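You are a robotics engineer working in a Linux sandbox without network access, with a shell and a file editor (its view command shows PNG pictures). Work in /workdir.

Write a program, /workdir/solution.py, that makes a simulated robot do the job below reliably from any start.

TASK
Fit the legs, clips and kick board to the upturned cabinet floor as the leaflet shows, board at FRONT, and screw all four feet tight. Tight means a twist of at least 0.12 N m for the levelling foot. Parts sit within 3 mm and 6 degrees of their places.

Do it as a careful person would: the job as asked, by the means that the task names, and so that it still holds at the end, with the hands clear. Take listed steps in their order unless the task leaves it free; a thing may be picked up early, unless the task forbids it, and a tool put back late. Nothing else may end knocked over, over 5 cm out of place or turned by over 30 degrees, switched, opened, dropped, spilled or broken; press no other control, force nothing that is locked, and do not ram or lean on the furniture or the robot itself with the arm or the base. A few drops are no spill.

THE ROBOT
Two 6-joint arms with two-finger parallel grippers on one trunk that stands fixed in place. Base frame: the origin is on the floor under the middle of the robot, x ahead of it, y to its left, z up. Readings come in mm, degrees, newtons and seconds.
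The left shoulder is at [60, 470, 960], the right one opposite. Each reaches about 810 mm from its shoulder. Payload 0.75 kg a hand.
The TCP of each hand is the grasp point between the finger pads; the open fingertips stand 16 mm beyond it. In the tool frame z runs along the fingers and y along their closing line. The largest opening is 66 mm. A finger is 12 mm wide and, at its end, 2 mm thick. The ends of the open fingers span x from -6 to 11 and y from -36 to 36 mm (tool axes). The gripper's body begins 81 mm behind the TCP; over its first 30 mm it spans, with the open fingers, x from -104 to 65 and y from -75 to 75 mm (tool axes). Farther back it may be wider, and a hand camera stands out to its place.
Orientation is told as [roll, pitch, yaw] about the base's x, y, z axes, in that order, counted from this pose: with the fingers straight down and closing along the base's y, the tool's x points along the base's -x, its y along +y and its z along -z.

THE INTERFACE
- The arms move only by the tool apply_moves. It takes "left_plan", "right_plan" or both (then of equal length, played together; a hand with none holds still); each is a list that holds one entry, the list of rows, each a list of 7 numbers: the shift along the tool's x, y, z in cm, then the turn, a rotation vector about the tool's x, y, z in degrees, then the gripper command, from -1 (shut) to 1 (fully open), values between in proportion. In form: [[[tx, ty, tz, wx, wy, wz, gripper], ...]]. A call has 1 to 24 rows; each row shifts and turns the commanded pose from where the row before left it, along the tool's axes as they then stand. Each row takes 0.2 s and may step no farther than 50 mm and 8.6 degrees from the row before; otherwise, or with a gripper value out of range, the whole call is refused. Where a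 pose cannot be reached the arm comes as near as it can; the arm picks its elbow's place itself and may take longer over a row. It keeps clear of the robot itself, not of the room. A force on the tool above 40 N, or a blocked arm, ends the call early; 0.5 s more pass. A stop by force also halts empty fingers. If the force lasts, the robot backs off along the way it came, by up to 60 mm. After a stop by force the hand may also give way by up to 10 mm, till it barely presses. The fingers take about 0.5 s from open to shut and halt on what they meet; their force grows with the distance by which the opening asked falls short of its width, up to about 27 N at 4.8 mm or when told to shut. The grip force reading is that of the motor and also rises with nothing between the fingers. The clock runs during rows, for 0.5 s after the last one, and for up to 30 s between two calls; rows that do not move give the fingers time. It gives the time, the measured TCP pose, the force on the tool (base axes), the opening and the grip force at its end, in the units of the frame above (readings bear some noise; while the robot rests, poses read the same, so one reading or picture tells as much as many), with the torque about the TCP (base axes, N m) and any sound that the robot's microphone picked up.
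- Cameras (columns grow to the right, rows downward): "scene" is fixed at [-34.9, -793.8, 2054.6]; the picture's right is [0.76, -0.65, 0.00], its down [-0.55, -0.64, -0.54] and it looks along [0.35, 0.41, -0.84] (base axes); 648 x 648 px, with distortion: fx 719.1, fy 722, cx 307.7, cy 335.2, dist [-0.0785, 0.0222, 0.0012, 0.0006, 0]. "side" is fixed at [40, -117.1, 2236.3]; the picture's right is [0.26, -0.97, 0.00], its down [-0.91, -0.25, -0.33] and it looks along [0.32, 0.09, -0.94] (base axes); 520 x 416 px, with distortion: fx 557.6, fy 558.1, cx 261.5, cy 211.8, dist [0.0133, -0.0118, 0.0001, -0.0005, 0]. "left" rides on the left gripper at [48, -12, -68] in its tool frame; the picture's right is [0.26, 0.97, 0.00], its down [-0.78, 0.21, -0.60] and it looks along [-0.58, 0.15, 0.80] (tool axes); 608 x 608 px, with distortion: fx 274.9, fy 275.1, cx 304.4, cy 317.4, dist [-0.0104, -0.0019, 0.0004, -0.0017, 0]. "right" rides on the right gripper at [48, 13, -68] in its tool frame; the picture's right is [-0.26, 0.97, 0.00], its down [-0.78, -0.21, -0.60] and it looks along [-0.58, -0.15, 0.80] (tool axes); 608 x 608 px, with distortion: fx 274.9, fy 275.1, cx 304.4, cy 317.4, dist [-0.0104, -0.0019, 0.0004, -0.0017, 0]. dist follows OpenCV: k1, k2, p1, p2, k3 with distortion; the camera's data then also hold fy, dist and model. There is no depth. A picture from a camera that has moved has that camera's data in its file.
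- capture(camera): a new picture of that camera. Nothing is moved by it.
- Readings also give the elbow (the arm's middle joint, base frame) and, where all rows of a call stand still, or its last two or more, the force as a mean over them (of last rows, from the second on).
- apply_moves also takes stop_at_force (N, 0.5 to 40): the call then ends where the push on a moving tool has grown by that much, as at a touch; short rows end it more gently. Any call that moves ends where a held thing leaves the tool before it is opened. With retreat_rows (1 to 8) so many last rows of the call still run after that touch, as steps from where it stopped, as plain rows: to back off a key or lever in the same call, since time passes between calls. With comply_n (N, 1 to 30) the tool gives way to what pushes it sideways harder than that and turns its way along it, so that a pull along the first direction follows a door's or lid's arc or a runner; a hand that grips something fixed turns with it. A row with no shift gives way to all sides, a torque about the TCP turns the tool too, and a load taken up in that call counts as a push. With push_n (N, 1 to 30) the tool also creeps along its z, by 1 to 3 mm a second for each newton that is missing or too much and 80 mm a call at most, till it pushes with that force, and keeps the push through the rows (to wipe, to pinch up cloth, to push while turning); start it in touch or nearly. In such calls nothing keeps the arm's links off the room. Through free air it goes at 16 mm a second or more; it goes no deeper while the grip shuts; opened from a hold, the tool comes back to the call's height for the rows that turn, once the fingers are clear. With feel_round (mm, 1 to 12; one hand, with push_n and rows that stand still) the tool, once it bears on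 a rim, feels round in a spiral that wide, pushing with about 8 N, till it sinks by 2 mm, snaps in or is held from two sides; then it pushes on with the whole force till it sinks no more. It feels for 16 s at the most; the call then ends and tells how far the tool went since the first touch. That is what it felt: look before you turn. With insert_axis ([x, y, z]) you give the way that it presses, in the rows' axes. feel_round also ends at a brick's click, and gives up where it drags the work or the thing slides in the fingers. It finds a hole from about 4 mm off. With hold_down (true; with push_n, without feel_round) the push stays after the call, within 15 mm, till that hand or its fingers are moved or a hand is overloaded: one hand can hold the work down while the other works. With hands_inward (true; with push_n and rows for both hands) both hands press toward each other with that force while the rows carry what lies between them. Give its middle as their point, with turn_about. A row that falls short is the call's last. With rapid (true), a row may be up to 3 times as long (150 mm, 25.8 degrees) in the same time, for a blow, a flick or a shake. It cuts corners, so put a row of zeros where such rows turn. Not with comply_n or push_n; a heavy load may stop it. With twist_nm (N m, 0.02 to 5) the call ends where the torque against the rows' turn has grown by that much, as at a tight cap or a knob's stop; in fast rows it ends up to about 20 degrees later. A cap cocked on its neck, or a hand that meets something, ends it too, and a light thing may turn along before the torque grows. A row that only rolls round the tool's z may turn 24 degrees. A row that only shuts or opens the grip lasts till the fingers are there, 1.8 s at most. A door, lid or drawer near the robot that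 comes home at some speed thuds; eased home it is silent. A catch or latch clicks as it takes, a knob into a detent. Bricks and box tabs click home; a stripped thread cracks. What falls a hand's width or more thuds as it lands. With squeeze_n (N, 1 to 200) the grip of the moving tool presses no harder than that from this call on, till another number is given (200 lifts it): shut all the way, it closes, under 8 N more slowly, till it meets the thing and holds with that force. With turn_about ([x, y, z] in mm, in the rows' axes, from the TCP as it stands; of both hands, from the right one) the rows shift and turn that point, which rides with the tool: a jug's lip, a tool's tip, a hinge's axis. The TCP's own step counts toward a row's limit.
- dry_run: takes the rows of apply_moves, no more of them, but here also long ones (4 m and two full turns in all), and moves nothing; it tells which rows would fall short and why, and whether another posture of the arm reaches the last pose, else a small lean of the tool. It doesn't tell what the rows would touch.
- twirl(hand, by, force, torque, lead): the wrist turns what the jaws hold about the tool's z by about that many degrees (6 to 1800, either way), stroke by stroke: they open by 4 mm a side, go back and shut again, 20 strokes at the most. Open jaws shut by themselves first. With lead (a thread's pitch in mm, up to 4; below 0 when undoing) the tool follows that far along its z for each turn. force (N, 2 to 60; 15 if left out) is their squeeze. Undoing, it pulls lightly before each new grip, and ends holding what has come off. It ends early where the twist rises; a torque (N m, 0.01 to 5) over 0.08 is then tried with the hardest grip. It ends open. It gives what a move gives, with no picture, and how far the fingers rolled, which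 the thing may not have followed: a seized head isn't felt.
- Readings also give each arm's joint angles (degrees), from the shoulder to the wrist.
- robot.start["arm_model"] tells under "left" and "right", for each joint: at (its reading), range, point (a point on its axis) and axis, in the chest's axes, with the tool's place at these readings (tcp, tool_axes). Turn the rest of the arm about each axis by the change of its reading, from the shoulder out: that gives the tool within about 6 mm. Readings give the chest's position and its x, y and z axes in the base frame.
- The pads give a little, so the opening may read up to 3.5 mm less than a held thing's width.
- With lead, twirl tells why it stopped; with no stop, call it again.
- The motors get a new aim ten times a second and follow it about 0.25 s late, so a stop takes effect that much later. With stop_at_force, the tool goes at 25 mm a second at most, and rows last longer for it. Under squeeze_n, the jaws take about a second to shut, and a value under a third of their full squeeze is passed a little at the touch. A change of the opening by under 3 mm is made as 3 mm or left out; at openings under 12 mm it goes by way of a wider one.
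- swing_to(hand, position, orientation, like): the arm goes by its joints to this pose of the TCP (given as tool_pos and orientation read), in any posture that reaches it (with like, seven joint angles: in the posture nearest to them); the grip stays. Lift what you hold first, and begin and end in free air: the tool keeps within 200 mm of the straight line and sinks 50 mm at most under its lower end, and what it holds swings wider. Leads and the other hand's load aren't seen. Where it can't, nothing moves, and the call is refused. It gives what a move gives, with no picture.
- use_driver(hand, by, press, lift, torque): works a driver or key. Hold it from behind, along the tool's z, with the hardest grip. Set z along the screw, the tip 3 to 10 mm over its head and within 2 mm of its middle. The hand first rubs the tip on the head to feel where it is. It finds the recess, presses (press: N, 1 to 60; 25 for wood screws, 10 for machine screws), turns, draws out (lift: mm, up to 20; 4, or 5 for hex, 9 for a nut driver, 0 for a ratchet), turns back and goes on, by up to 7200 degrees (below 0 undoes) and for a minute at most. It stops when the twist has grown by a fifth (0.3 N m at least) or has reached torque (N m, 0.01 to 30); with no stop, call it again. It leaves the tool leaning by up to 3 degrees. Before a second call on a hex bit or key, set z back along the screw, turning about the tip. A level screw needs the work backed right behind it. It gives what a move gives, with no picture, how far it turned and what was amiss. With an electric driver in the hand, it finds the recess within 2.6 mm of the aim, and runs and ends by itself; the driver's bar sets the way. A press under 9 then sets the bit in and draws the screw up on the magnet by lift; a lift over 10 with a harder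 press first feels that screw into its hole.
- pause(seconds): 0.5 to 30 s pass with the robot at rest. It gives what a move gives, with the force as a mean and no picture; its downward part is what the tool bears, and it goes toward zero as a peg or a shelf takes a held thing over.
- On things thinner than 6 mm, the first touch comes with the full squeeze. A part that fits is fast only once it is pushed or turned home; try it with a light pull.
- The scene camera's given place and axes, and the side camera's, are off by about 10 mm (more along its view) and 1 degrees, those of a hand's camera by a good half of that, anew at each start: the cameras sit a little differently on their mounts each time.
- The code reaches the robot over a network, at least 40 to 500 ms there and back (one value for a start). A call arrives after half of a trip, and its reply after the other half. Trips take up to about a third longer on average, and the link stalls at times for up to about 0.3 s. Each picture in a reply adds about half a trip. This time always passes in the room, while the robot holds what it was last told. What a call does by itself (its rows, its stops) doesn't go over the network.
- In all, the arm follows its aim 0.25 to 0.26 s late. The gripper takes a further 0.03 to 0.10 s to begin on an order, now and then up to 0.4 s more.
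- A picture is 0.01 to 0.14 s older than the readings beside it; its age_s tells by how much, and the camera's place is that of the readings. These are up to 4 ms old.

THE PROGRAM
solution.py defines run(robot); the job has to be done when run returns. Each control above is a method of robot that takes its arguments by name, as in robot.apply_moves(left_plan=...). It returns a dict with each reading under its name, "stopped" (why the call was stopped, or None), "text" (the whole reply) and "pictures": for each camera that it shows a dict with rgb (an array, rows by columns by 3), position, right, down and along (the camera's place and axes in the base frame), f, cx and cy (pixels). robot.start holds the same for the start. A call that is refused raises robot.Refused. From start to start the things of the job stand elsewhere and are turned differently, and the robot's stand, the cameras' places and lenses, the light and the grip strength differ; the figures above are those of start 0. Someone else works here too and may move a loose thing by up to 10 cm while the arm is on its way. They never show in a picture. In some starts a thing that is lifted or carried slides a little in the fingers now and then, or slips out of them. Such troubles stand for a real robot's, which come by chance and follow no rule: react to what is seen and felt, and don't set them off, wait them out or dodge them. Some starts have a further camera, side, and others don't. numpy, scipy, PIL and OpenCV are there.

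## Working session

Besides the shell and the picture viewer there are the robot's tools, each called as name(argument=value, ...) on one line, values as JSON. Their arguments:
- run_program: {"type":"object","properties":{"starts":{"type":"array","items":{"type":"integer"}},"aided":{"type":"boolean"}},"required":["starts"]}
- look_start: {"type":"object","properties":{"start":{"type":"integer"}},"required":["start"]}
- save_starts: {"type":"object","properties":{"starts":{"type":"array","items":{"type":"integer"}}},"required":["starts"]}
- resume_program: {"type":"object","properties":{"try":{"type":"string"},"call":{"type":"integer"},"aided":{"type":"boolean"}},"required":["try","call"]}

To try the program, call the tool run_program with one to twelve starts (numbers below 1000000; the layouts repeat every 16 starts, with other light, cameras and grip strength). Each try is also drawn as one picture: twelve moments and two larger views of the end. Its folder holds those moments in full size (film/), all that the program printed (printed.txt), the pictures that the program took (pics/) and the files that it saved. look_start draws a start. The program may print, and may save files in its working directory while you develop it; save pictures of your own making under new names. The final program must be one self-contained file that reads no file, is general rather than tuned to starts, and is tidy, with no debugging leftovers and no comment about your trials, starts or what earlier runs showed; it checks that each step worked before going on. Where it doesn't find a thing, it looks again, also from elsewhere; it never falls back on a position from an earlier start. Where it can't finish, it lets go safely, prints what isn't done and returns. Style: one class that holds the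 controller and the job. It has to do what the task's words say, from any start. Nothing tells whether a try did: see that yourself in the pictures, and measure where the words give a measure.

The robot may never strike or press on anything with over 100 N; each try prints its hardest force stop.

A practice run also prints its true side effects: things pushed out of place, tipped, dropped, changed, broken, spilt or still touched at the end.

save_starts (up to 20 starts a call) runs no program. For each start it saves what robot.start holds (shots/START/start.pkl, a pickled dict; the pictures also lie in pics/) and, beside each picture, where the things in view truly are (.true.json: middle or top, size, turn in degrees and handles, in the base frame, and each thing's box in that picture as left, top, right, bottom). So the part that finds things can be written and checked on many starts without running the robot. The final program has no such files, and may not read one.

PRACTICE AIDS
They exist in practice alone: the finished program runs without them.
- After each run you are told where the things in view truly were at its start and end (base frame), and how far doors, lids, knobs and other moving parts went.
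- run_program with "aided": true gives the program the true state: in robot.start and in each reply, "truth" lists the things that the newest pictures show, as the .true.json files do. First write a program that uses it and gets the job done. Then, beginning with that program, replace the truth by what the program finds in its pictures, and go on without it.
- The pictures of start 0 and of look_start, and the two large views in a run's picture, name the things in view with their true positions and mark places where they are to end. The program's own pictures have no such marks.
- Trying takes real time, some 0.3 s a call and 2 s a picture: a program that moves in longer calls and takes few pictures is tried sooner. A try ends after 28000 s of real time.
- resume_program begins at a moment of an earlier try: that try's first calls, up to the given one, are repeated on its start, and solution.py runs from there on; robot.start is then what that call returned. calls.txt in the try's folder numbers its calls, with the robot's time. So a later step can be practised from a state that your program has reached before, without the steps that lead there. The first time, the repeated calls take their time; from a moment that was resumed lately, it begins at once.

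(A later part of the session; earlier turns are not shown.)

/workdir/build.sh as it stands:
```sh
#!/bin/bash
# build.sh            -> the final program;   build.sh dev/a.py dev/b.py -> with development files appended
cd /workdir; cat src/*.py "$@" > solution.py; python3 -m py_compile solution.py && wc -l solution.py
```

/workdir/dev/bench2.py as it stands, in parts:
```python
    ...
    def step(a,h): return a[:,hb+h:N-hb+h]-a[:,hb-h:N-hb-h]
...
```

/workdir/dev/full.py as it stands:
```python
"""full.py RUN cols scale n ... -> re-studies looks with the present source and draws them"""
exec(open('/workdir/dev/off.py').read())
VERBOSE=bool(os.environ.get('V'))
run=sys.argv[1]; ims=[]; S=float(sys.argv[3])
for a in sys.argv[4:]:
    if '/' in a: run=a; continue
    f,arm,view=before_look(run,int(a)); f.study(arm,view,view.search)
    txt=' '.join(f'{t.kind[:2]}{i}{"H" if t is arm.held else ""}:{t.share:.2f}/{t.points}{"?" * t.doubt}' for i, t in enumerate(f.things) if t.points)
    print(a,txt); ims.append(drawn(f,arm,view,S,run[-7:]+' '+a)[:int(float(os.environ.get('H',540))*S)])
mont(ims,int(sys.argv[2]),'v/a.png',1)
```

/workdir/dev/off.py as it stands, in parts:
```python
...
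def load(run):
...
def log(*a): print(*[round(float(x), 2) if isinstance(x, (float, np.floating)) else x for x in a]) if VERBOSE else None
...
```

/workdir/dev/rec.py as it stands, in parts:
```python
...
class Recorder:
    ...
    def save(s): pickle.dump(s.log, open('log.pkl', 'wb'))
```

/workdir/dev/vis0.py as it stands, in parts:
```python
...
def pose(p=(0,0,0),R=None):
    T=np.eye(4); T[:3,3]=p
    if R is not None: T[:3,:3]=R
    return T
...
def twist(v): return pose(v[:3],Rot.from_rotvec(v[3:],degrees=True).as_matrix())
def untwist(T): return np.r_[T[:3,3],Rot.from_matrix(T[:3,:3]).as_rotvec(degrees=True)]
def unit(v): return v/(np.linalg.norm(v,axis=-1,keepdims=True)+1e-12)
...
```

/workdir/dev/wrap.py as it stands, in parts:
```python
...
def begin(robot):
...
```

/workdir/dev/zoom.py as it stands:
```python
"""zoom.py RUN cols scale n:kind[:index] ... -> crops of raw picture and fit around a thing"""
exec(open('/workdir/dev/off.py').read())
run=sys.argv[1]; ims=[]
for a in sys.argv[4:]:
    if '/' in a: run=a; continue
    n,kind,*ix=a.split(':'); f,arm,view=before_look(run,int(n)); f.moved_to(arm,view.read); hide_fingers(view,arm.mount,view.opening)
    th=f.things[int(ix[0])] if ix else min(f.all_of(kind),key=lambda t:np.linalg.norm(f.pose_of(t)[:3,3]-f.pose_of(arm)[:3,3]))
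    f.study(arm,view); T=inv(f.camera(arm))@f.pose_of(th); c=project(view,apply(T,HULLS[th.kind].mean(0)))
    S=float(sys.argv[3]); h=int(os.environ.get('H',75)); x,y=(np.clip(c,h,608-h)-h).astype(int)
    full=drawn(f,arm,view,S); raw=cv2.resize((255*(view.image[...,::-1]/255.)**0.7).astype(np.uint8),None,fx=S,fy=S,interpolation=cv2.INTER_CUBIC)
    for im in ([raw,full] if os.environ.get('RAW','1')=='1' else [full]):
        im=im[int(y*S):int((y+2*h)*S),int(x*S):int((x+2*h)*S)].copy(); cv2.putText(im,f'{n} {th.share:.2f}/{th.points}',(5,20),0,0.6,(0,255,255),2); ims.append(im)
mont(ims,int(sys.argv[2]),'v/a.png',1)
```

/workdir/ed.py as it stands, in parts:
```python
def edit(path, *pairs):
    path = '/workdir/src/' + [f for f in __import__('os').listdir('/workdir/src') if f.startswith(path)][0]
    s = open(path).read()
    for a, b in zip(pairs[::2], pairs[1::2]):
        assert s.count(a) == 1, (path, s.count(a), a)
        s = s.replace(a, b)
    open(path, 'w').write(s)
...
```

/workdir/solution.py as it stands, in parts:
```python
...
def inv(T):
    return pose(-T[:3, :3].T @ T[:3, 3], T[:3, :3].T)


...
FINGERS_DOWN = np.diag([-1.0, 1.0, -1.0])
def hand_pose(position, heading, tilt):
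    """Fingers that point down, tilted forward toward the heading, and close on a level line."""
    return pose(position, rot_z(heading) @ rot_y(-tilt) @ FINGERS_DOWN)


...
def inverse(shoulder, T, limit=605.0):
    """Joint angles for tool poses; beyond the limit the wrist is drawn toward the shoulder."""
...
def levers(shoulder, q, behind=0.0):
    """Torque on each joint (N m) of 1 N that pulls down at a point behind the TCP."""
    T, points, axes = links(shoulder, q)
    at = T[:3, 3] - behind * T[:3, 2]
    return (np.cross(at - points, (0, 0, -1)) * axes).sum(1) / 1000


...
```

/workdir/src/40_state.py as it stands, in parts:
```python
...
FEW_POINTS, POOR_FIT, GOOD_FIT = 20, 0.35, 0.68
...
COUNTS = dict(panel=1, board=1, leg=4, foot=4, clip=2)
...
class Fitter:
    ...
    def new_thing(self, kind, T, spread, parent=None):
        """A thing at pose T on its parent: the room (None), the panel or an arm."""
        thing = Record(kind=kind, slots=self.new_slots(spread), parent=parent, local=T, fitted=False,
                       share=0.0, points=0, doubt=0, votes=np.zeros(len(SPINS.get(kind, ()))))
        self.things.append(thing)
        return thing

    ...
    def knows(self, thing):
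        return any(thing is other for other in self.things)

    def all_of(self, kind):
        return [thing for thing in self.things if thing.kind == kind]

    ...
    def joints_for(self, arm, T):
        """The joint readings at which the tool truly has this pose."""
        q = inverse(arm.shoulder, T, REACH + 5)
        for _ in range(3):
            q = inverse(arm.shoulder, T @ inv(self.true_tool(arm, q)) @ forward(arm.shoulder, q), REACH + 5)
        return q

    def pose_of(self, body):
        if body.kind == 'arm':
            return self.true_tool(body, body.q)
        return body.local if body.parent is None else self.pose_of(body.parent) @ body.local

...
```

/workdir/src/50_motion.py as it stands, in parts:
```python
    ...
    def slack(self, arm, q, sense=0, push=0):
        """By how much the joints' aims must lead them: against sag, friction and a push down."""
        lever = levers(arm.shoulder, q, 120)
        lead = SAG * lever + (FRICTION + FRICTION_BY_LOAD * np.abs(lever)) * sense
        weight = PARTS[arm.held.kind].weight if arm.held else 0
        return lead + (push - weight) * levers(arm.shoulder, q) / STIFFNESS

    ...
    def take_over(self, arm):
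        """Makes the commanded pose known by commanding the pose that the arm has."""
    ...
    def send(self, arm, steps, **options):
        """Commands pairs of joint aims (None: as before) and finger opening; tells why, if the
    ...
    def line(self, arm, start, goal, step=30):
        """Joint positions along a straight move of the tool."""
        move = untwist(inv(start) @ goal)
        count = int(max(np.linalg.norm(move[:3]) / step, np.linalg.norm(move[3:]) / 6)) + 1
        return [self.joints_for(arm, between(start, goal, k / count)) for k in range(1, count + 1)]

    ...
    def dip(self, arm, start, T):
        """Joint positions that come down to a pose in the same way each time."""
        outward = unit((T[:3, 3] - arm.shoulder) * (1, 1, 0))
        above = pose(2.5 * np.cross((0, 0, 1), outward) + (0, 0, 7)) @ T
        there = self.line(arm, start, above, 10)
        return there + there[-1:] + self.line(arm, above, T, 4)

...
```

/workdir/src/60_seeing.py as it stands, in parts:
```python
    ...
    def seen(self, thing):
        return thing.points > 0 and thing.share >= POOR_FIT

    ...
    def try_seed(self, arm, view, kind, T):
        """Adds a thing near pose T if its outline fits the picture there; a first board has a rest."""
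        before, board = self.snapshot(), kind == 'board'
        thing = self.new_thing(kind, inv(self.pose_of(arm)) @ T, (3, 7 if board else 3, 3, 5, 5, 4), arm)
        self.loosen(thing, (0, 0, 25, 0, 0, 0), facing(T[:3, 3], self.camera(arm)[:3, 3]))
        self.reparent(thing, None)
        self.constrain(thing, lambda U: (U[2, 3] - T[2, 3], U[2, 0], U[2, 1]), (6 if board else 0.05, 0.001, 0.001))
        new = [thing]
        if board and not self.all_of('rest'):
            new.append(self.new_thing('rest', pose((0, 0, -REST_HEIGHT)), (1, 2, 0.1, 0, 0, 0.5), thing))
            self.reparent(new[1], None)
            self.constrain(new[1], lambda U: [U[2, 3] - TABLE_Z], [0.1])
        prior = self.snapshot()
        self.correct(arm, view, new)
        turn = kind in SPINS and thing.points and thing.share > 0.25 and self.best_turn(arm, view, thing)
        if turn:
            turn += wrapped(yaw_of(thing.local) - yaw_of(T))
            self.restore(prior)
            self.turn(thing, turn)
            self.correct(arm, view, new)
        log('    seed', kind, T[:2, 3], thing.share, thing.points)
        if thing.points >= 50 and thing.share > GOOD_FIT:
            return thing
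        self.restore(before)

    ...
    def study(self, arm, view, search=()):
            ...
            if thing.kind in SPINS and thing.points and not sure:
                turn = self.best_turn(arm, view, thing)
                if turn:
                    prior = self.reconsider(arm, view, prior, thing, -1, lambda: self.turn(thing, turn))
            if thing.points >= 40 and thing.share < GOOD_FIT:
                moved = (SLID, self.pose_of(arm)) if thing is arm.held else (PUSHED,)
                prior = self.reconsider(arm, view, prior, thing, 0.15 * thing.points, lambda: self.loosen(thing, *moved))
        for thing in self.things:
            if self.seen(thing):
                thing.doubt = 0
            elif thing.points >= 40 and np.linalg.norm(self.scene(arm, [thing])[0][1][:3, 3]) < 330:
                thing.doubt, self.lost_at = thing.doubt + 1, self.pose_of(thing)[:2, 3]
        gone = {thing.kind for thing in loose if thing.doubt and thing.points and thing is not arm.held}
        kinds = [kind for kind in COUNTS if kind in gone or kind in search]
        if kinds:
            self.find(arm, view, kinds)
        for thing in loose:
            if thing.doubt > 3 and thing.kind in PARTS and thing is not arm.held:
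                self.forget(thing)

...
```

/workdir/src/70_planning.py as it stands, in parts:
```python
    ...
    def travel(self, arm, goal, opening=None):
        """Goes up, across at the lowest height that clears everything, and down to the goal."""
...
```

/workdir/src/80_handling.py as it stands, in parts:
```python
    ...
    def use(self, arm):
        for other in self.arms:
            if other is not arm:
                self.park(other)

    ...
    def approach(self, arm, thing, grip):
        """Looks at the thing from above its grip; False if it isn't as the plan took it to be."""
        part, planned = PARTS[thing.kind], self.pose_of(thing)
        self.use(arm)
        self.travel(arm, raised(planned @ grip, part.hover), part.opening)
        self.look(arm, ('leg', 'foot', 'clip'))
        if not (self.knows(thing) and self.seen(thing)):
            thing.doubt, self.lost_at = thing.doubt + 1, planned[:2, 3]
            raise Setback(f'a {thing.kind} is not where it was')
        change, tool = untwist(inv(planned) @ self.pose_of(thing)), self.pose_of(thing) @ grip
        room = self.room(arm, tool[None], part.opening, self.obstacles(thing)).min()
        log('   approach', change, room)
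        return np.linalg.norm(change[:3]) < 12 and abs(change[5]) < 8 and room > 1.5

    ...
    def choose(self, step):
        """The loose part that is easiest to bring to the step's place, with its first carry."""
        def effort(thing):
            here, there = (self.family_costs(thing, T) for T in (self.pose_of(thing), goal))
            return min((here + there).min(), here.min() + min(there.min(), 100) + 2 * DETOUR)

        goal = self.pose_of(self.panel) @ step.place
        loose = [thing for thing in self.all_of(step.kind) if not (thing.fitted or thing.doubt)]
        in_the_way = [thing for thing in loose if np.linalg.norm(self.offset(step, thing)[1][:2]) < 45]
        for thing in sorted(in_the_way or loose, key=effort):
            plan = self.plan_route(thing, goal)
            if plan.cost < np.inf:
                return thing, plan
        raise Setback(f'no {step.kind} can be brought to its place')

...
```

```bash
cd /workdir; python3 dev/t12.py 11 v | cut -c1-200 | head -40
```

```text
    seed panel [500. -13.] 0.9 429
    seed board [554. 185.] 0.74 182
    seed clip [434. 284.] 0.85 181
view left 0 p:0.90/429 b:0.74/182 r:0.73/190 c:0.85/181
    again clip 21.75 -81.6 48.0 0.94
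    seed leg [404. 113.] 0.16 51
    seed leg [590. 473.] 0.3 115
    seed foot [593. 467.] 0.72 115
    seed clip [533. 308.] 0.74 182
view left 1 p:0.86/267 r:0.71/94 c:0.94/141 f:0.72/115 c:0.74/182
    again board 19.2 -20.2 38.2 0.89
view left 2 p:0.94/289 b:0.89/127 r:0.77/173 c:0.78/185 f:0.70/27 c:0.80/179
    again board 10.95 -14.8 -3.4 0.56
    again rest 13.8 -11.2 3.8 0.65
    again clip 30.0 7.2 29.2 0.75
    again foot 11.85 -10.0 -13.4 0.44
    again clip 22.5 -8.8 12.6 0.68
view left 3 p:0.98/254 b:0.56/79 r:0.65/66 c:0.64/200 f:0.46/79 c:0.55/150
    again board -1 -78.8 -39.0 0.18
    again board 20.25 -78.8 40.4 0.89
    again rest 8.1 -17.8 9.4 0.9
    seed leg [ 446. -322.] 0.89 101
    seed leg [ 350. -343.] 0.97 95
    seed leg [ 416. -226.] 0.99 80
    seed leg [ 338. -232.] 1.0 64
    seed foot [ 515. -229.] 0.91 98
    seed foot [ 392. -391.] 0.25 81
    seed foot [ 455. -394.] 0.15 106
    seed foot [ 512. -343.] 0.97 64
view right 0 p:0.82/512 b:0.89/148 r:0.90/31 l:0.89/101 l:0.97/95 l:0.99/80 l:1.00/64 f:0.91/98 f:0.97/64
    seed foot [ 422. -397.] 0.1 91
view right 1 p:0.94/232 l:1.00/68 l:0.98/63 l:0.98/64 l:1.00/63 f:0.87/62 f:0.83/84
    seed foot [ 464. -391.] 0.12 104
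    seed foot [ 677. -313.] 0.9 115
    seed foot [ 647. -223.] 0.94 106
view right 2 p:0.90/364 l:0.95/79 l:0.98/59 l:1.00/53 l:1.00/40 f:0.86/88 f:0.74/98 f:0.90/115 f:0.94/106
    again leg -1 30.2 37.8 0.91
view right 3 p:0.94/331 l:0.91/122 l:0.79/117 l:0.75/75 l:0.92/91 f:0.97/64 f:0.70/47 f:0.90/121 f:0.81/121
11 20s 4 6 6 6 12 12 14 14  p0/0 b7/1 r4/179 c3/-0 f700/-0 c4/-1 l2/1 l3/2 l2/6 l3/-1 f1/-0 f2/0 f2/-0 f1/-0 [-36.62 -17.2    0.18]
```

View /workdir/v/s11.png

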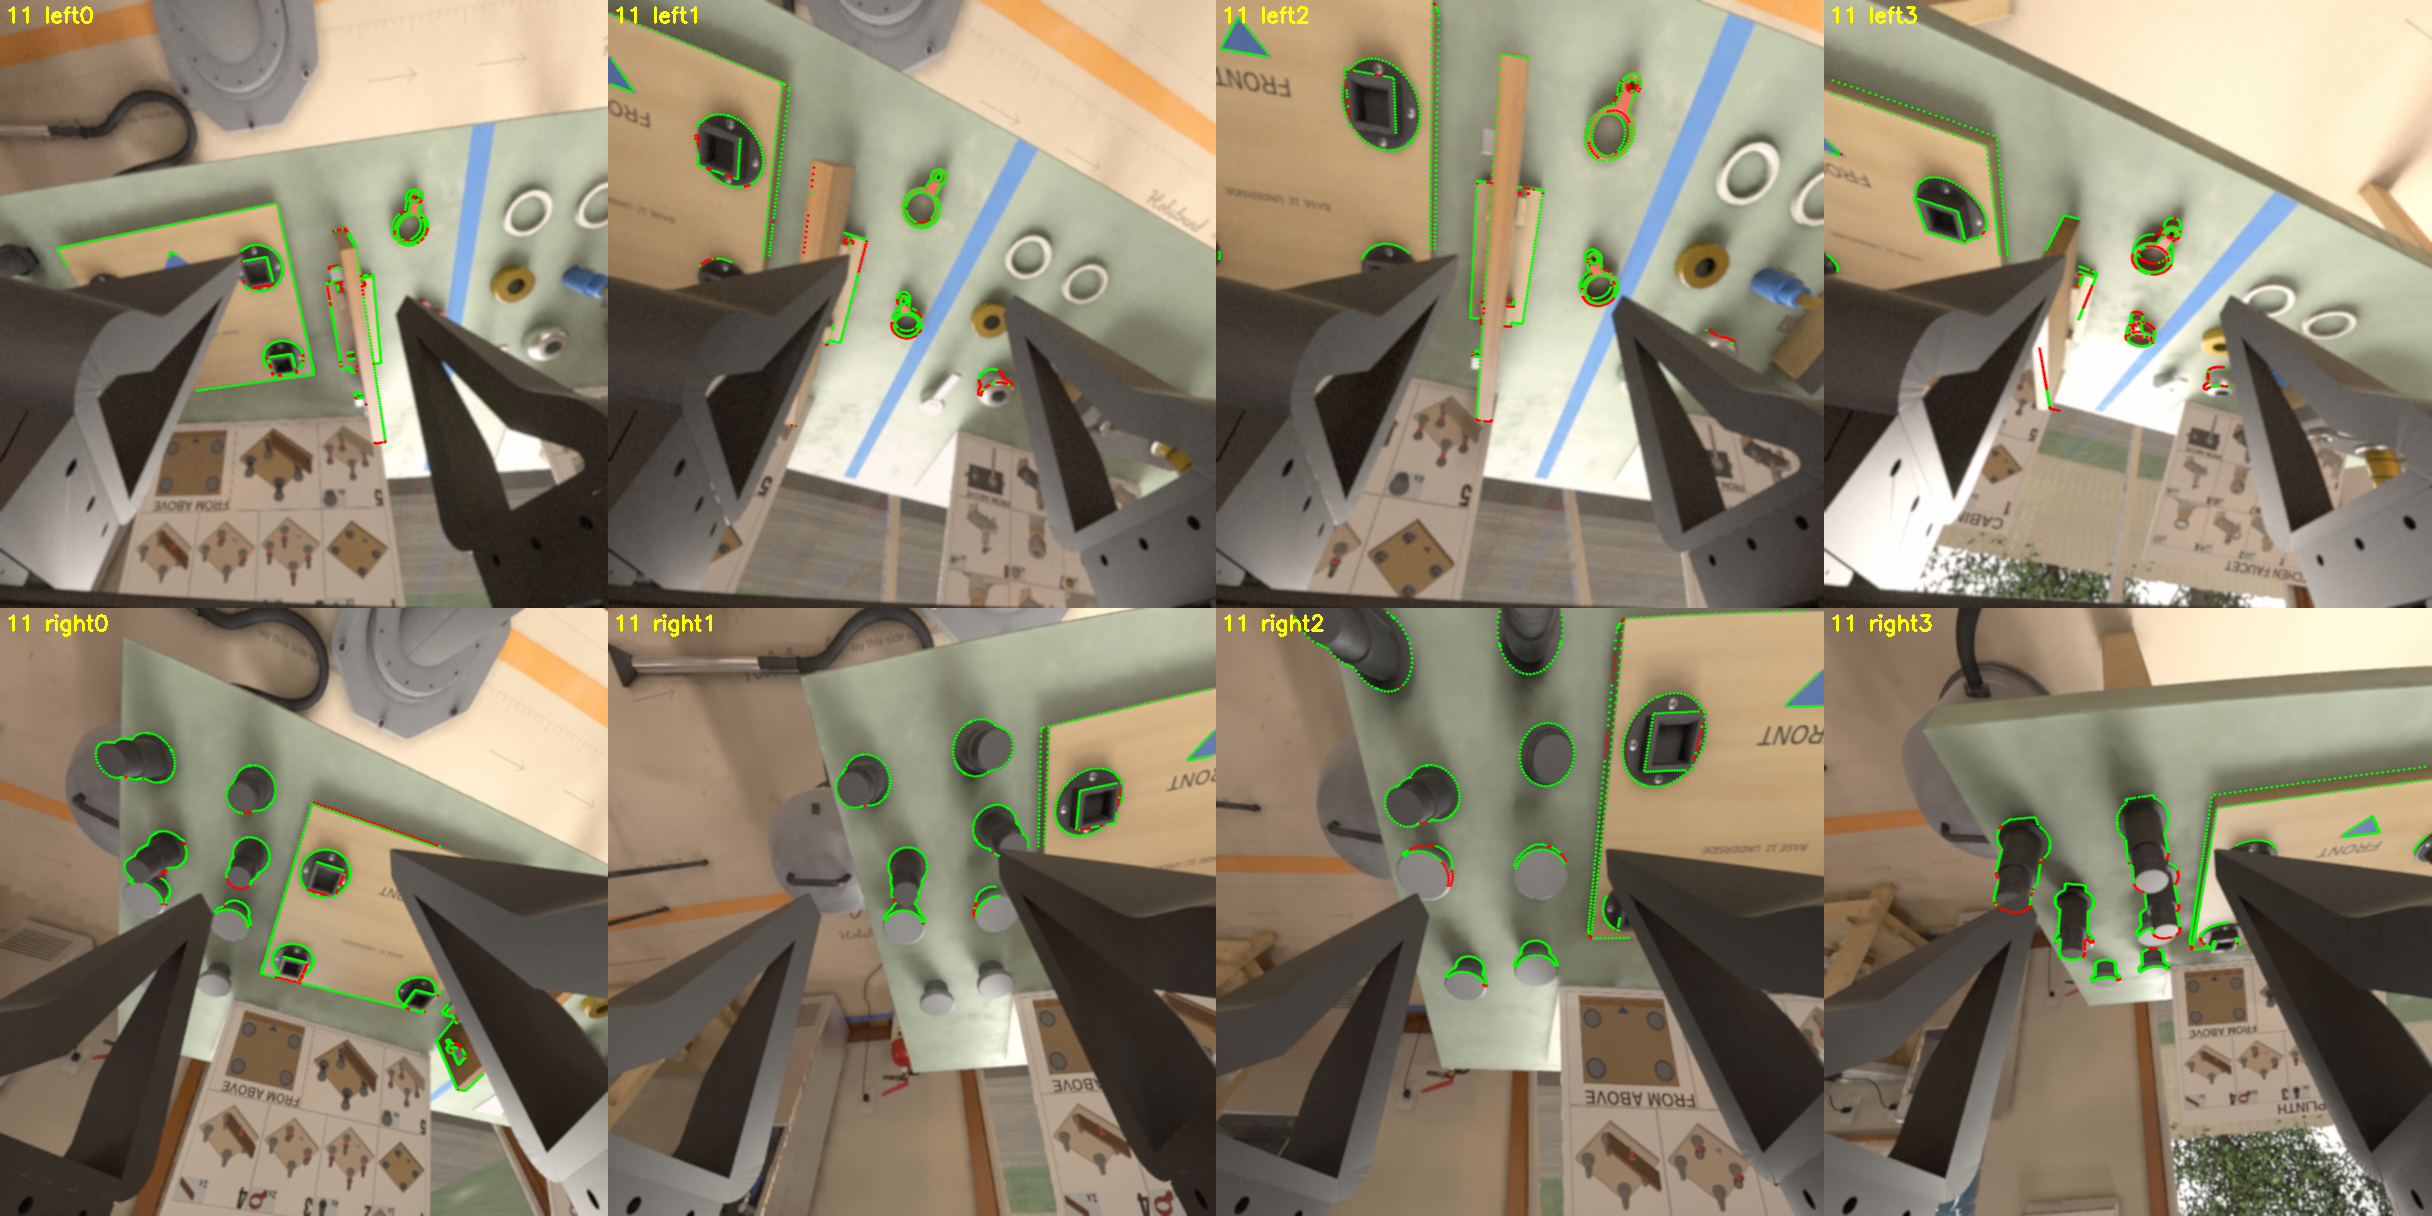

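```bash
cd /workdir; cat > /tmp/e.py <<'E'
from ed import *
edit('40', "share=0.0, points=0, doubt=0,", "share=0.0, points=0, trust=0.0, doubt=0,")
edit('60', '''        if thing.points >= 50 and thing.share > GOOD_FIT:
''', '''        if thing.points >= 50 and thing.share > GOOD_FIT:
            thing.trust = thing.share
''', '''            if self.seen(thing):
                thing.doubt = 0
''', '''            if self.seen(thing):
                thing.doubt = 0
                thing.trust += min(thing.points / 200, 0.4) * (thing.share - thing.trust)
''')
edit('80', "if not (self.knows(thing) and self.seen(thing)):", "if not (self.knows(thing) and self.seen(thing) and max(thing.share, thing.trust) > 0.56):",
'''        loose = [thing for thing in self.all_of(step.kind) if not (thing.fitted or thing.doubt)]
''', '''        known = sorted(self.all_of(step.kind), key=lambda thing: (not thing.fitted, thing.doubt, -thing.trust))
        loose = [thing for thing in known[:COUNTS[step.kind]] if not (thing.fitted or thing.doubt)]
''')
E
python3 /tmp/e.py; ./build.sh dev/rec.py dev/wrap.py; cat why.sh seg.sh
```

```text
1885 solution.py
#!/bin/bash
# why.sh RUNDIR... : setbacks, searches and stops
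for d in "$@"; do echo "== $d $(tail -1 $d/printed.txt | cut -c1-100)"; grep -E 'SETBACK|!!|Traceback|Error|search' $d/debug.txt | cut -c1-140 | awk '{k=$0; sub(/^\[[0-9]+\] /,"",k); if(k==p){n++} else {if(n) print "   ...x" n+1; n=0; print}; p=k} END{if(n) print "   ...x" n+1}'; done
#!/bin/bash
# seg.sh RUNDIR from to [exclude regex]
awk -F'[][]' -v a=$2 -v b=$3 '$2>=a && $2<=b' $1/debug.txt | grep -vE "${4:-settle|seed|again}" | cut -c1-${W:-160}
```

run_program(starts=[20,21], aided=true)

```text
start 20: the program ran to its end; ended at 1804 s after 806 calls; force stops 0; side effects: none; picture: runs/016_start20/film.png
truly, at the start (base frame, mm): cabinet floor panel middle [524.0, -3.0, 769.0], turned -89.0 degrees; cabinet leg middle [420.0, -215.0, 793.0], turned -92.0 degrees; cabinet leg middle [416.0, -301.0, 793.0], turned -87.0 degrees; cabinet leg middle [511.0, -216.0, 793.0], turned -95.0 degrees; cabinet leg middle [505.0, -294.0, 793.0], turned -88.0 degrees; kick board clip middle [409.0, 321.0, 757.0], turned -89.0 degrees; kick board clip middle [612.0, 326.0, 757.0], turned -95.0 degrees; oak kick board middle [529.0, 199.0, 804.0], turned 179.0 degrees; levelling foot middle [581.0, -219.0, 768.0], turned -82.0 degrees; levelling foot middle [580.0, -309.0, 768.0], turned -82.0 degrees; levelling foot middle [747.0, -203.0, 768.0], turned -81.0 degrees; levelling foot middle [690.0, -294.0, 768.0], turned -113.0 degrees; board rest middle [530.0, 205.0, 763.0], turned 179.0 degrees; bearing ring middle [430.0, 425.0, 754.0], turned -90.0 degrees
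truly, at the end (base frame, mm): cabinet floor panel middle [523.0, -3.0, 769.0], turned -89.0 degrees; cabinet leg middle [613.0, -106.0, 815.0], turned -90.0 degrees; cabinet leg middle [610.0, 104.0, 815.0], turned -89.0 degrees; cabinet leg middle [467.0, -109.0, 815.0], turned -89.0 degrees; cabinet leg middle [464.0, 101.0, 815.0], turned -90.0 degrees; kick board clip middle [451.0, 101.0, 799.0], turned -87.0 degrees; kick board clip middle [455.0, -109.0, 799.0], turned -87.0 degrees; oak kick board middle [418.0, -5.0, 814.0], turned -89.0 degrees; levelling foot middle [464.0, 101.0, 850.0], turned -36.0 degrees; levelling foot middle [610.0, 104.0, 850.0], turned -121.0 degrees; levelling foot middle [467.0, -109.0, 850.0], turned -102.0 degrees; levelling foot middle [613.0, -106.0, 850.0], turned -83.0 degrees; bearing ring middle [430.0, 425.0, 754.0], turned -90.0 degrees; bearing ring middle [430.0, 510.0, 754.0], turned -90.0 degrees; faucet cartridge middle [518.0, 510.0, 782.0], turned -90.0 degrees; cartridge nut middle [520.0, 425.0, 759.0], turned -90.0 degrees
calls 806 time 1803.5 undone [] failures 0

start 21: the program ran to its end; ended at 1933 s after 766 calls; force stops 0; side effects: none; picture: runs/016_start21/film.png
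truly, at the start (base frame, mm): cabinet floor panel middle [540.0, 33.0, 769.0], turned -85.0 degrees; cabinet leg middle [384.0, -166.0, 793.0], turned -113.0 degrees; cabinet leg middle [396.0, -256.0, 793.0], turned -75.0 degrees; cabinet leg middle [467.0, -170.0, 793.0], turned -87.0 degrees; cabinet leg middle [469.0, -263.0, 793.0], turned -98.0 degrees; kick board clip middle [471.0, 380.0, 757.0], turned -117.0 degrees; kick board clip middle [613.0, 385.0, 757.0], turned -114.0 degrees; oak kick board middle [557.0, 268.0, 804.0], turned -179.0 degrees; levelling foot middle [597.0, -181.0, 768.0], turned -87.0 degrees; levelling foot middle [542.0, -254.0, 768.0], turned -88.0 degrees; levelling foot middle [674.0, -170.0, 768.0], turned -105.0 degrees; levelling foot middle [617.0, -253.0, 768.0], turned -99.0 degrees
truly, at the end (base frame, mm): cabinet floor panel middle [540.0, 33.0, 769.0], turned -85.0 degrees; cabinet leg middle [618.0, 145.0, 815.0], turned -85.0 degrees; cabinet leg middle [636.0, -64.0, 815.0], turned -86.0 degrees; cabinet leg middle [491.0, -76.0, 815.0], turned -85.0 degrees; cabinet leg middle [473.0, 133.0, 815.0], turned -85.0 degrees; kick board clip middle [460.0, 132.0, 799.0], turned -85.0 degrees; kick board clip middle [480.0, -77.0, 799.0], turned -86.0 degrees; oak kick board middle [436.0, 25.0, 814.0], turned -85.0 degrees; levelling foot middle [473.0, 133.0, 850.0], turned -78.0 degrees; levelling foot middle [618.0, 145.0, 850.0], turned -103.0 degrees; levelling foot middle [491.0, -76.0, 850.0], turned -110.0 degrees; levelling foot middle [636.0, -64.0, 850.0], turned -115.0 degrees; bearing ring middle [430.0, 475.0, 754.0], turned -90.0 degrees; bearing ring middle [430.0, 560.0, 754.0], turned -90.0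 degrees; cartridge nut middle [520.0, 475.0, 759.0], turned -90.0 degrees; faucet cartridge middle [518.0, 560.0, 782.0], turned -90.0 degrees
calls 766 time 1932.6 undone [] failures 3
```

```bash
cd /workdir; ./why.sh runs/016_*; cat > offs.sh <<'E'
#!/bin/bash
for d in "$@"; do echo "== $d"; grep -E "offset" $d/debug.txt | sed 's/   offset//' | cut -c1-100; done
E
chmod +x offs.sh; ./offs.sh runs/016_start20; python3 - <<'E'
import re,numpy as np,glob
for d in glob.glob('/workdir/runs/016_*'):
    runs=[];k=0
    for l in open(d+'/debug.txt'):
        if ' settle ' in l: k+=1
        elif k: runs.append(k); k=0
    print(d[-8:],np.bincount(runs))
E
W=130 ./seg.sh runs/016_start20 700 806 'seed|again|look' | tail -60
```

```text
== runs/016_start20 calls 806 time 1803.5 undone [] failures 0
[410] !! stopped: stopped in row 3 (left hand): the torque grew by the amount asked; the commanded pose is now the measured one
[416] !! stopped: stopped in row 6 (left hand): the torque grew by the amount asked; the commanded pose is now the measured one
[514] !! stopped: stopped in row 5 (right hand): the torque grew by the amount asked; the commanded pose is now the measured one
   ...x5
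[680] !! stopped: stopped in row 3 (left hand): the torque grew by the amount asked; the commanded pose is now the measured one
[686] !! stopped: stopped in row 10 (left hand): the torque grew by the amount asked; the commanded pose is now the measured one
[791] !! stopped: stopped in row 3 (right hand): the torque grew by the amount asked; the commanded pose is now the measured one
[796] !! stopped: stopped in row 4 (right hand): the torque grew by the amount asked; the commanded pose is now the measured one
== runs/016_start21 calls 766 time 1932.6 undone [] failures 3
[26] search ['clip']
   ...x36
[413] !! stopped: stopped in row 3 (left hand): the torque grew by the amount asked; the commanded pose is now the measured one
   ...x4
[451] SETBACK a foot is not where it was
[453] search ['foot']
[457] SETBACK a foot is not where it was
[459] search ['foot']
[463] SETBACK a foot is not where it was
[465] search ['foot']
[569] !! stopped: stopped in row 17 (right hand): the torque grew by the amount asked; the commanded pose is now the measured one
[575] !! stopped: stopped in row 7 (right hand): the torque grew by the amount asked; the commanded pose is now the measured one
[652] !! stopped: stopped in row 9 (left hand): the torque grew by the amount asked; the commanded pose is now the measured one
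[662] !! stopped: stopped in row 8 (left hand): the torque grew by the amount asked; the commanded pose is now the measured one
[667] !! stopped: stopped in row 10 (left hand): the torque grew by the amount asked; the commanded pose is now the measured one
[750] !! stopped: stopped in row 10 (right hand): the torque grew by the amount asked; the commanded pose is now the measured one
[756] !! stopped: stopped in row 4 (right hand): the torque grew by the amount asked; the commanded pose is now the measured one
== runs/016_start20
[76]  rear left leg [ 0.08 -0.18  0.03  0.13 -0.02 -0.1 ] 0.86 70
[100]  rear right leg [-0.35 -0.26  0.35  0.16  0.91 -0.  ] 0.89 63
[127]  front left leg [ 0.51  0.35 -3.67  0.65 -0.55 -0.22] 0.84 62
[156]  front right leg [ 0.05  0.15  0.22 -0.02  0.45  0.03] 0.85 68
[213]  front right clip [-0.4  -0.82  0.88  0.95 -0.15  0.04] 0.76 135
[246]  front left clip [ 0.35  0.08  0.65 -0.73  0.34 -0.55] 0.77 139
[278]  front right clip [-0.86 -0.53  0.08 -0.09  0.16 -0.08] 0.99 86
[278]  front left clip [-0.53  0.16  0.09 -0.36  0.36  0.27] 0.77 69
[278]  front board [-1.26 -0.8   0.67  0.    0.1  -0.2 ] 0.86 184
[326]  rear left foot [-0.59 -0.5  -0.11 -0.42  0.37 -0.49] 0.82 106
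[443]  rear right foot [-0.59 -0.13 -0.57  0.04  0.17 -0.13] 0.88 105
[622]  front left foot [-0.24  0.21 -0.63 -0.06  0.46  1.02] 0.77 99
[721]  front right foot [-0.37 -0.1   0.09 -0.17  0.12 -0.01] 0.87 105
[805]  front right clip [-0.81 -0.45  0.01  0.52 -0.22  1.42] 0.96 68
[805]  front left clip [-0.92 -0.03  0.23 -0.1   0.24  1.42] 0.84 73
[805]  front board [-1.25 -1.04  0.23  0.06  0.23  0.1 ] 0.95 146
_start20 [ 0 31 28 19  9  9 12]
_start21 [ 0 42 22 18  4  4  7]
[735]    settle [ 1.5  -1.34  0.45] [ 2.23  3.64  3.91  0.3  -0.28  0.06]
[736]    settle [1.11 2.17 0.39] [ 2.23  3.64  3.91  0.3  -0.28  0.06]
[737]    settle [0.55 1.93 0.21] [ 1.62  4.36  2.07  0.35 -0.04  0.29]
[738]    settle [ 0.73 -2.24  0.15] [ 2.06  4.52  0.42  0.2  -0.12  0.22]
[739]    settle [1.6  0.94 0.13] [ 1.49  4.76  2.33  0.28 -0.05  0.15]
[740]    settle [ 1.64 -0.32  0.33] [ 1.42  3.4   1.54  0.2  -0.    0.09]
[742]    width 50.8 8.5
[743]    stroke 139.93 [ 0.4  -2.44  0.26] 50.8 [-4.1, -3.5, 0.2] [0.1, -0.14, 0.11]
[746]    foot 279.65 [ -58.26 -105.18   88.98] 0.3 0.77 0 0.0
[746]    settle [ 1.65 -1.34  0.47] [ 1.98  3.69  2.89  0.42 -0.38  0.05]
[747]    settle [1.37 2.23 0.49] [ 1.98  3.69  2.89  0.42 -0.38  0.05]
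[748]    settle [ 1.55 -2.21  0.33] [ 0.93  3.18  0.99  0.44 -0.05  0.3 ]
[749]    settle [1.95 0.32 0.17] [ 2.23  2.97  2.87  0.4  -0.27  0.13]
[750]    settle [0.78 0.19 0.16] [ 1.47  4.44  2.6   0.37 -0.14  0.17]
[751]    width 50.8 7.6
[752]    stroke 139.66 [ 0.38 -1.33  0.45] 50.8 [-5.5, -5.2, -0.1] [0.2, -0.27, 0.11]
[755]    foot 419.31 [ -58.31 -105.12   87.79] 0.28 0.79 0 0.0
[755]    settle [ 1.89 -2.74  0.47] [ 2.64  3.31  4.96  0.45 -0.36  0.12]
[756]    settle [0.12 2.88 0.39] [ 2.64  3.31  4.96  0.45 -0.36  0.12]
[757]    settle [ 0.27 -0.74  0.25] [ 2.67  3.21  2.51  0.39 -0.06  0.24]
[758]    width 50.5 7.5
[759]    stroke 139.63 [ 0.73 -2.19  0.47] 50.5 [-7.0, -6.8, -0.1] [0.24, -0.41, 0.08]
[762]    foot 558.94 [ -58.3  -105.13   86.7 ] 0.33 0.76 0 0.0
[762]    settle [ 1.61 -0.8   0.55] [ 1.37  2.73  3.2   0.41 -0.4   0.11]
[763]    settle [0.56 0.81 0.2 ] [ 1.37  2.73  3.2   0.41 -0.4   0.11]
[764]    width 51.0 7.4
[765]    stroke 139.8 [ 0.54 -0.69  0.1 ] 51.0 [-9.4, -6.7, 0.7] [0.23, -0.33, 0.08]
[768]    foot 698.74 [ -58.31 -105.15   85.43] 0.36 0.79 0 0.0
[768]    settle [0.72 1.87 0.21] [ 2.13  2.84  1.51  0.27 -0.44 -0.09]
[769]    settle [ 1.57 -1.86  0.55] [ 2.13  2.84  1.51  0.27 -0.44 -0.09]
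[770]    settle [2.54 1.97 0.29] [ 1.83  4.15  3.09  0.56 -0.23  0.22]
[771]    settle [1.   1.62 0.41] [ 2.1   2.01  1.42  0.41 -0.39  0.1 ]
[772]    width 50.2 6.8
[773]    stroke 139.8 [ 0.35 -1.01  0.14] 50.2 [-7.6, -5.3, -0.4] [0.18, -0.3, 0.04]
[776]    foot 838.54 [ -58.33 -105.07   84.31] 0.39 0.76 0 0.0
[776]    settle [1.29 1.56 0.15] [ 1.51  1.26  0.09  0.32 -0.24  0.09]
[777]    width 51.0 8.5
[779]    stroke 139.79 [ 0.88 -0.61  0.04] 51.0 [9.5, 9.1, 7.3] [-0.34, 0.38, 0.03]
[782]    foot 978.33 [ -58.36 -105.14   83.16] 0.35 0.78 0 139.79
[782]    settle [ 0.63 -4.55  0.4 ] [ 1.4   1.63  2.64  0.38 -0.42  0.18]
[783]    settle [1.45 0.98 0.22] [ 1.4   1.63  2.64  0.38 -0.42  0.18]
[784]    width 50.5 9.7
[786]    stroke 138.62 [ 1.42 -6.42  0.7 ] 48.6 [-9.0, -9.8, -3.8] [0.26, -0.46, 0.39]
[789]    foot 1116.95 [ -58.45 -105.04   82.36] 0.3 0.76 0 278.4
[789]    settle [ 1.28 -0.56  0.27] [ 1.14  0.7   3.32  0.27 -0.19  0.24]
[790]    width 50.5 8.8
[791] !! stopped: stopped in row 3 (right hand): the torque grew by the amount asked; the commanded pose is now the measured one
[792]    stroke 2.2 [ 0.7  -0.03  0.28] 50.5 [-5.1, -4.9, -0.6] [0.2, -0.33, -0.08]
[794]    foot 1166.95 [ -58.45 -104.97   82.23] 0.36 0.76 1 280.6
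[794]    settle [1.04 1.7  0.24] [ 0.25  0.5   1.76  0.18 -0.14  0.  ]
[795]    width 50.5 8.7
[796] !! stopped: stopped in row 4 (right hand): the torque grew by the amount asked; the commanded pose is now the measured one
[797]    stroke 3.21 [1.48 1.06 0.49] 50.8 [11.2, 8.7, 1.4] [-0.31, 0.32, 0.07]
[799]    foot 1216.95 [ -58.46 -105.19   82.34] 0.34 0.8 2 283.82
[800] CHECKPOINT tight_front_right_foot call 800 time 1785.7
[800] inspect right 8.23
[802] inspect left 9.05
[805]    offset front right clip [-0.81 -0.45  0.01  0.52 -0.22  1.42] 0.96 68
[805]    offset front left clip [-0.92 -0.03  0.23 -0.1   0.24  1.42] 0.84 73
[805]    offset front board [-1.25 -1.04  0.23  0.06  0.23  0.1 ] 0.95 146
```

```bash
cd /workdir; cat mv.py; python3 - <<'E'
exec(open('/workdir/dev/off.py').read())
L=pickle.load(open('runs/016_start20/log.pkl','rb')); sh=np.array([60,-470,960.])
cmd=None
def rp(r,s): return pose(r[s+'_tool_pos'],Rotation.from_euler('xyz',r[s+'_orientation'],degrees=True).as_matrix()@FINGERS_DOWN)
for n,e in enumerate(L[:773]):
    a=e['args']
    if e['name']=='swing_to' and a['hand']=='right': cmd=pose(a['position'],Rotation.from_euler('xyz',a['orientation'],degrees=True).as_matrix()@FINGERS_DOWN)
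    if e['name']=='apply_moves' and 'right_plan' in a:
        qs=[]
        for r in a['right_plan'][0]: cmd=cmd@twist(np.array(r[:6])*(10,10,10,1,1,1)); qs.append(inverse(sh,cmd))
        if 736<=n<=740 or 769<=n<=771 or 747<=n<=750:
            q=inverse(sh,rp(e['reply'],'right')); j=np.array(e['reply']['right_joint angles'])
            print(n,len(qs),'q',q,'top-q',qs[-5][:3]-q[:3],'aim-q',qs[-2]-q,'rest-q',qs[-1][:3]-q[:3])
E
```

```text
import pickle,sys,numpy as np
np.set_printoptions(precision=2,suppress=True,linewidth=200)
for m in pickle.load(open(sys.argv[1]+'/moves.pkl','rb')):
    if int(sys.argv[2])<=m['n']<=int(sys.argv[3]): print(m['n'],len(m['path']),'want',m['path'][-1]-m['start'],'res',m['path'][-1]-m['q'],'trim',m['trim'][:,:3].T.ravel(), 'q',m['q'].round() if len(sys.argv)>4 else '')
736 6 q [ 39.46  40.61  63.06   6.42  72.4  -63.14] top-q [ 0.52 -2.53 -2.78] aim-q [ 0.06  0.48 -1.53  0.13  0.5  -0.31] rest-q [ 0.16 -0.84 -1.82]
737 6 q [ 39.44  40.65  63.06   6.87  72.53 -63.59] top-q [ 0.57 -2.34 -2.83] aim-q [ 0.1   0.7  -1.63  0.18  0.4  -0.09] rest-q [ 0.2  -0.63 -1.9 ]
738 6 q [ 39.46  41.12  62.99   6.55  72.17 -63.52] top-q [ 0.58 -2.62 -2.81] aim-q [ 0.12  0.44 -1.66  0.04  0.66 -0.03] rest-q [ 0.22 -0.89 -1.91]
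739 6 q [ 39.6   41.04  62.53   6.71  72.61 -63.37] top-q [ 0.47 -2.67 -2.46] aim-q [ 0.01  0.35 -1.25  0.27  0.45 -0.07] rest-q [ 0.11 -0.97 -1.52]
740 6 q [ 39.39  40.93  62.97   6.59  72.71 -63.58] top-q [ 0.59 -2.68 -2.53] aim-q [ 0.12  0.36 -1.35  0.08  0.21  0.09] rest-q [ 0.22 -0.96 -1.61]
747 6 q [ 39.57  40.93  62.74   6.37  72.3  -63.01] top-q [ 0.44 -2.89 -1.91] aim-q [-0.03  0.15 -0.71  0.22 -0.03 -0.5 ] rest-q [ 0.07 -1.17 -0.98]
748 6 q [ 39.54  41.05  63.4    6.89  72.02 -63.68] top-q [ 0.4  -2.97 -2.27] aim-q [-0.07  0.1  -1.12  0.24  0.22 -0.21] rest-q [ 0.03 -1.24 -1.37]
749 6 q [ 39.32  40.77  63.41   6.6   71.98 -63.58] top-q [ 0.58 -2.69 -2.66] aim-q [ 0.12  0.35 -1.45  0.06  0.46 -0.1 ] rest-q [ 0.21 -0.97 -1.73]
750 6 q [ 39.54  41.04  62.94   6.76  72.27 -63.29] top-q [ 0.51 -2.75 -2.51] aim-q [ 0.05  0.28 -1.31  0.23  0.4  -0.25] rest-q [ 0.14 -1.04 -1.59]
769 6 q [ 39.5   41.12  63.84   6.22  71.32 -62.97] top-q [ 0.48 -2.94 -2.35] aim-q [ 0.01  0.13 -1.21  0.21  0.21 -0.37] rest-q [ 0.11 -1.2  -1.47]
770 6 q [ 39.62  41.42  62.56   6.91  72.33 -63.46] top-q [ 0.34 -3.14 -1.53] aim-q [-0.12 -0.1  -0.34  0.18 -0.43 -0.26] rest-q [-0.02 -1.42 -0.62]
771 6 q [ 39.44  40.78  63.8    6.5   71.36 -63.27] top-q [ 0.4  -2.75 -1.53] aim-q [-0.06  0.34 -0.9   0.11  0.03 -0.44] rest-q [ 0.04 -0.99 -1.16]
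```

```bash
cd /workdir; cat > dev/fr4.py <<'E'
exec(open('/workdir/dev/off.py').read())
def rp(r,s): return pose(r[s+'_tool_pos'],Rotation.from_euler('xyz',r[s+'_orientation'],degrees=True).as_matrix()@FINGERS_DOWN)
def moves(run):
    L=pickle.load(open(run+'/log.pkl','rb')); cmd={}; last={}
    for n,e in enumerate(L):
        a=e['args']; r=e.get('reply')
        if r is None or e['name']=='capture': continue
        for s,sh in (('left',np.array([60,470,960.])),('right',np.array([60,-470,960.]))):
            q=inverse(sh,rp(r,s))
            if e['name']=='swing_to' and a['hand']==s: cmd[s]=pose(a['position'],Rotation.from_euler('xyz',a['orientation'],degrees=True).as_matrix()@FINGERS_DOWN)
            if e['name']=='apply_moves' and s+'_plan' in a:
                qs=[]
                for row in a[s+'_plan'][0]: cmd[s]=cmd[s]@twist(np.array(row[:6])*(10,10,10,1,1,1)); qs.append(inverse(sh,cmd[s]))
                if not r['stopped']: yield n,s,sh,np.array(qs),last[s],q,r
            last[s]=q
if __name__=='__main__':
  for run in sys.argv[1:]:
    M=list(moves(run))
    for side in('left','right'):
        out=[]
        for j in range(6):
            X=[];Y=[]
            for n,s,sh,qs,q0,q,r in M:
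                if s!=side or len(qs)<5 or not np.allclose(qs[-2],qs[-3]) or r[s+'_grasp_force']>1: continue
                d=qs[-3,j]-qs[-5,j]
                if abs(d)<2 or (qs[-3,j]-qs[-4,j])*d<=0: continue
                X.append([levers(sh,q,120)[j],np.sign(d)]); Y.append(qs[-2,j]-q[j])
            X=np.array(X);Y=np.array(Y)
            if len(Y)<5: out.append(f'j{j} -'); continue
            cols=[0,1] if j in(1,2,4) else [1]
            c=np.linalg.lstsq(X[:,cols],Y,rcond=None)[0]; r=Y-X[:,cols]@c
            out.append(f'j{j} n{len(Y)} {c} {r.std():.2f}')
        print(run[-10:],side[0],' '.join(out))
E
python3 dev/fr4.py runs/015_* runs/016_*
```

```text
015_start0 l j0 n31 [0.18] 0.21 j1 n43 [-1.93  0.89] 0.26 j2 n46 [-1.18  0.46] 0.33 j3 n19 [0.31] 0.23 j4 n49 [-7.58  0.22] 0.23 j5 n46 [0.38] 0.29
015_start0 r j0 n34 [0.01] 0.23 j1 n48 [-2.7   1.11] 0.21 j2 n39 [-0.13  0.25] 0.45 j3 n39 [0.61] 0.50 j4 n45 [-10.61   0.2 ] 0.30 j5 n56 [0.28] 0.52
015_start1 l j0 n9 [0.26] 0.22 j1 n17 [-2.4   0.93] 0.36 j2 n8 [-1.1   0.48] 0.38 j3 n13 [-0.22] 1.23 j4 n17 [0.15 0.24] 0.22 j5 n17 [-0.1] 1.12
015_start1 r j0 n10 [0.04] 0.11 j1 n14 [-2.44  1.07] 0.20 j2 n7 [0.   0.36] 0.19 j3 n11 [0.6] 0.39 j4 n8 [-5.11  0.34] 0.15 j5 n14 [0.45] 0.45
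015_start2 l j0 n44 [0.28] 0.13 j1 n54 [-2.43  1.05] 0.30 j2 n53 [-1.2  0.5] 0.23 j3 n14 [0.32] 0.25 j4 n49 [-2.46  0.19] 0.17 j5 n39 [0.23] 0.24
015_start2 r j0 n41 [0.11] 0.10 j1 n68 [-1.98  1.02] 0.29 j2 n52 [-1.44  0.72] 0.31 j3 n27 [0.41] 0.68 j4 n43 [-0.55  0.27] 0.20 j5 n45 [0.26] 0.54
015_start3 l j0 n28 [0.19] 0.16 j1 n38 [-2.24  1.11] 0.33 j2 n37 [-0.52  0.63] 0.46 j3 n27 [0.47] 0.27 j4 n47 [-7.08  0.2 ] 0.35 j5 n43 [0.5] 0.37
015_start3 r j0 n40 [0.44] 0.31 j1 n66 [-2.66  1.06] 0.58 j2 n59 [1.42 0.73] 1.70 j3 n43 [2.] 1.02 j4 n62 [-19.24   0.49] 0.60 j5 n61 [2.03] 1.23
16_start20 l j0 n16 [0.08] 0.18 j1 n62 [-2.14  0.8 ] 0.32 j2 n20 [-1.01  0.53] 0.44 j3 - j4 n22 [-3.87  0.37] 0.31 j5 n18 [0.15] 0.21
16_start20 r j0 n16 [0.21] 0.23 j1 n115 [-1.81  0.91] 0.33 j2 n19 [-0.52  0.38] 0.34 j3 n36 [0.83] 0.54 j4 n25 [-11.15   0.27] 0.25 j5 n45 [0.67] 0.55
16_start21 l j0 n29 [0.16] 0.12 j1 n60 [-2.21  1.05] 0.26 j2 n29 [-1.48  0.51] 0.26 j3 n13 [0.28] 0.20 j4 n35 [0.31 0.23] 0.18 j5 n30 [0.16] 0.22
16_start21 r j0 n38 [0.15] 0.12 j1 n83 [-2.74  1.1 ] 0.37 j2 n50 [-0.43  0.35] 0.66 j3 n47 [0.39] 0.38 j4 n57 [-3.68  0.19] 0.32 j5 n64 [0.34] 0.37
```

```bash
cd /workdir; cat > dev/x7.py <<'E'

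def run(robot):
    f = begin(robot); rng = np.random.default_rng(0); out = {}
    for a in f.arms: f.take_over(a)
    for arm, T in ((f.arms[1], hand_pose((465, -109, 900), 100, 5)), (f.arms[1], hand_pose((610, -106, 900), 35, 40)),
                   (f.arms[0], hand_pose((420, 0, 920), -88, 10))):
        f.use(arm); f.travel(arm, T)
        q0 = inverse(arm.shoulder, T)
        def A(T, q): return f.dip(arm, f.pose_of(arm), T), 0
        def J(d, hold=0, n=2, top=2):
            return lambda T, q: ([q + d] * top + [q + np.array(d) * k / n for k in range(n - 1, -1, -1)], hold)
        D = np.array([0.4, -1.0, -1.0, 0.6, 0.8, 0.6])
        def C(h, t, r):
            def g(T, q):
                outward = unit((T[:3, 3] - arm.shoulder) * (1, 1, 0))
                above = pose(t * np.cross((0, 0, 1), outward) + (0, 0, h) + r * outward) @ T
                return [f.joints_for(arm, above)] * 2 + f.line(arm, above, T, h / 2.5), 0
            return g
        for name, design in dict(A=A, B=J(D), B2=J(2 * D), Bh=J(D, 4), Bs=J(D, 0, 5), C14=C(14, 5, 0), C14r=C(14, 5, -6)).items():
            res = []
            for k in range(7):
                U = pose(rng.normal(0, 1, 3)) @ T @ twist(np.r_[0, 0, 0, rng.normal(0, 0.25, 3)])
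                path, hold = design(U, f.joints_for(arm, U))
                aims = f.aims(arm, path)[0] + [None] * (1 + hold) + [path[-1] + f.slack(arm, path[-1])]
                f.send(arm, [(a, 66) for a in aims]); now = f.pose_of(arm)
                res.append(np.r_[now[:3, 3] - U[:3, 3], untwist(now @ inv(U))[3:]])
            res = np.array(res[1:]); log(arm.side, name, 'mean', res.mean(0), 'std', res.std(0, ddof=1))
    R.save()
E
./build.sh dev/rec.py dev/wrap.py dev/x7.py
```

```text
1913 solution.py
```

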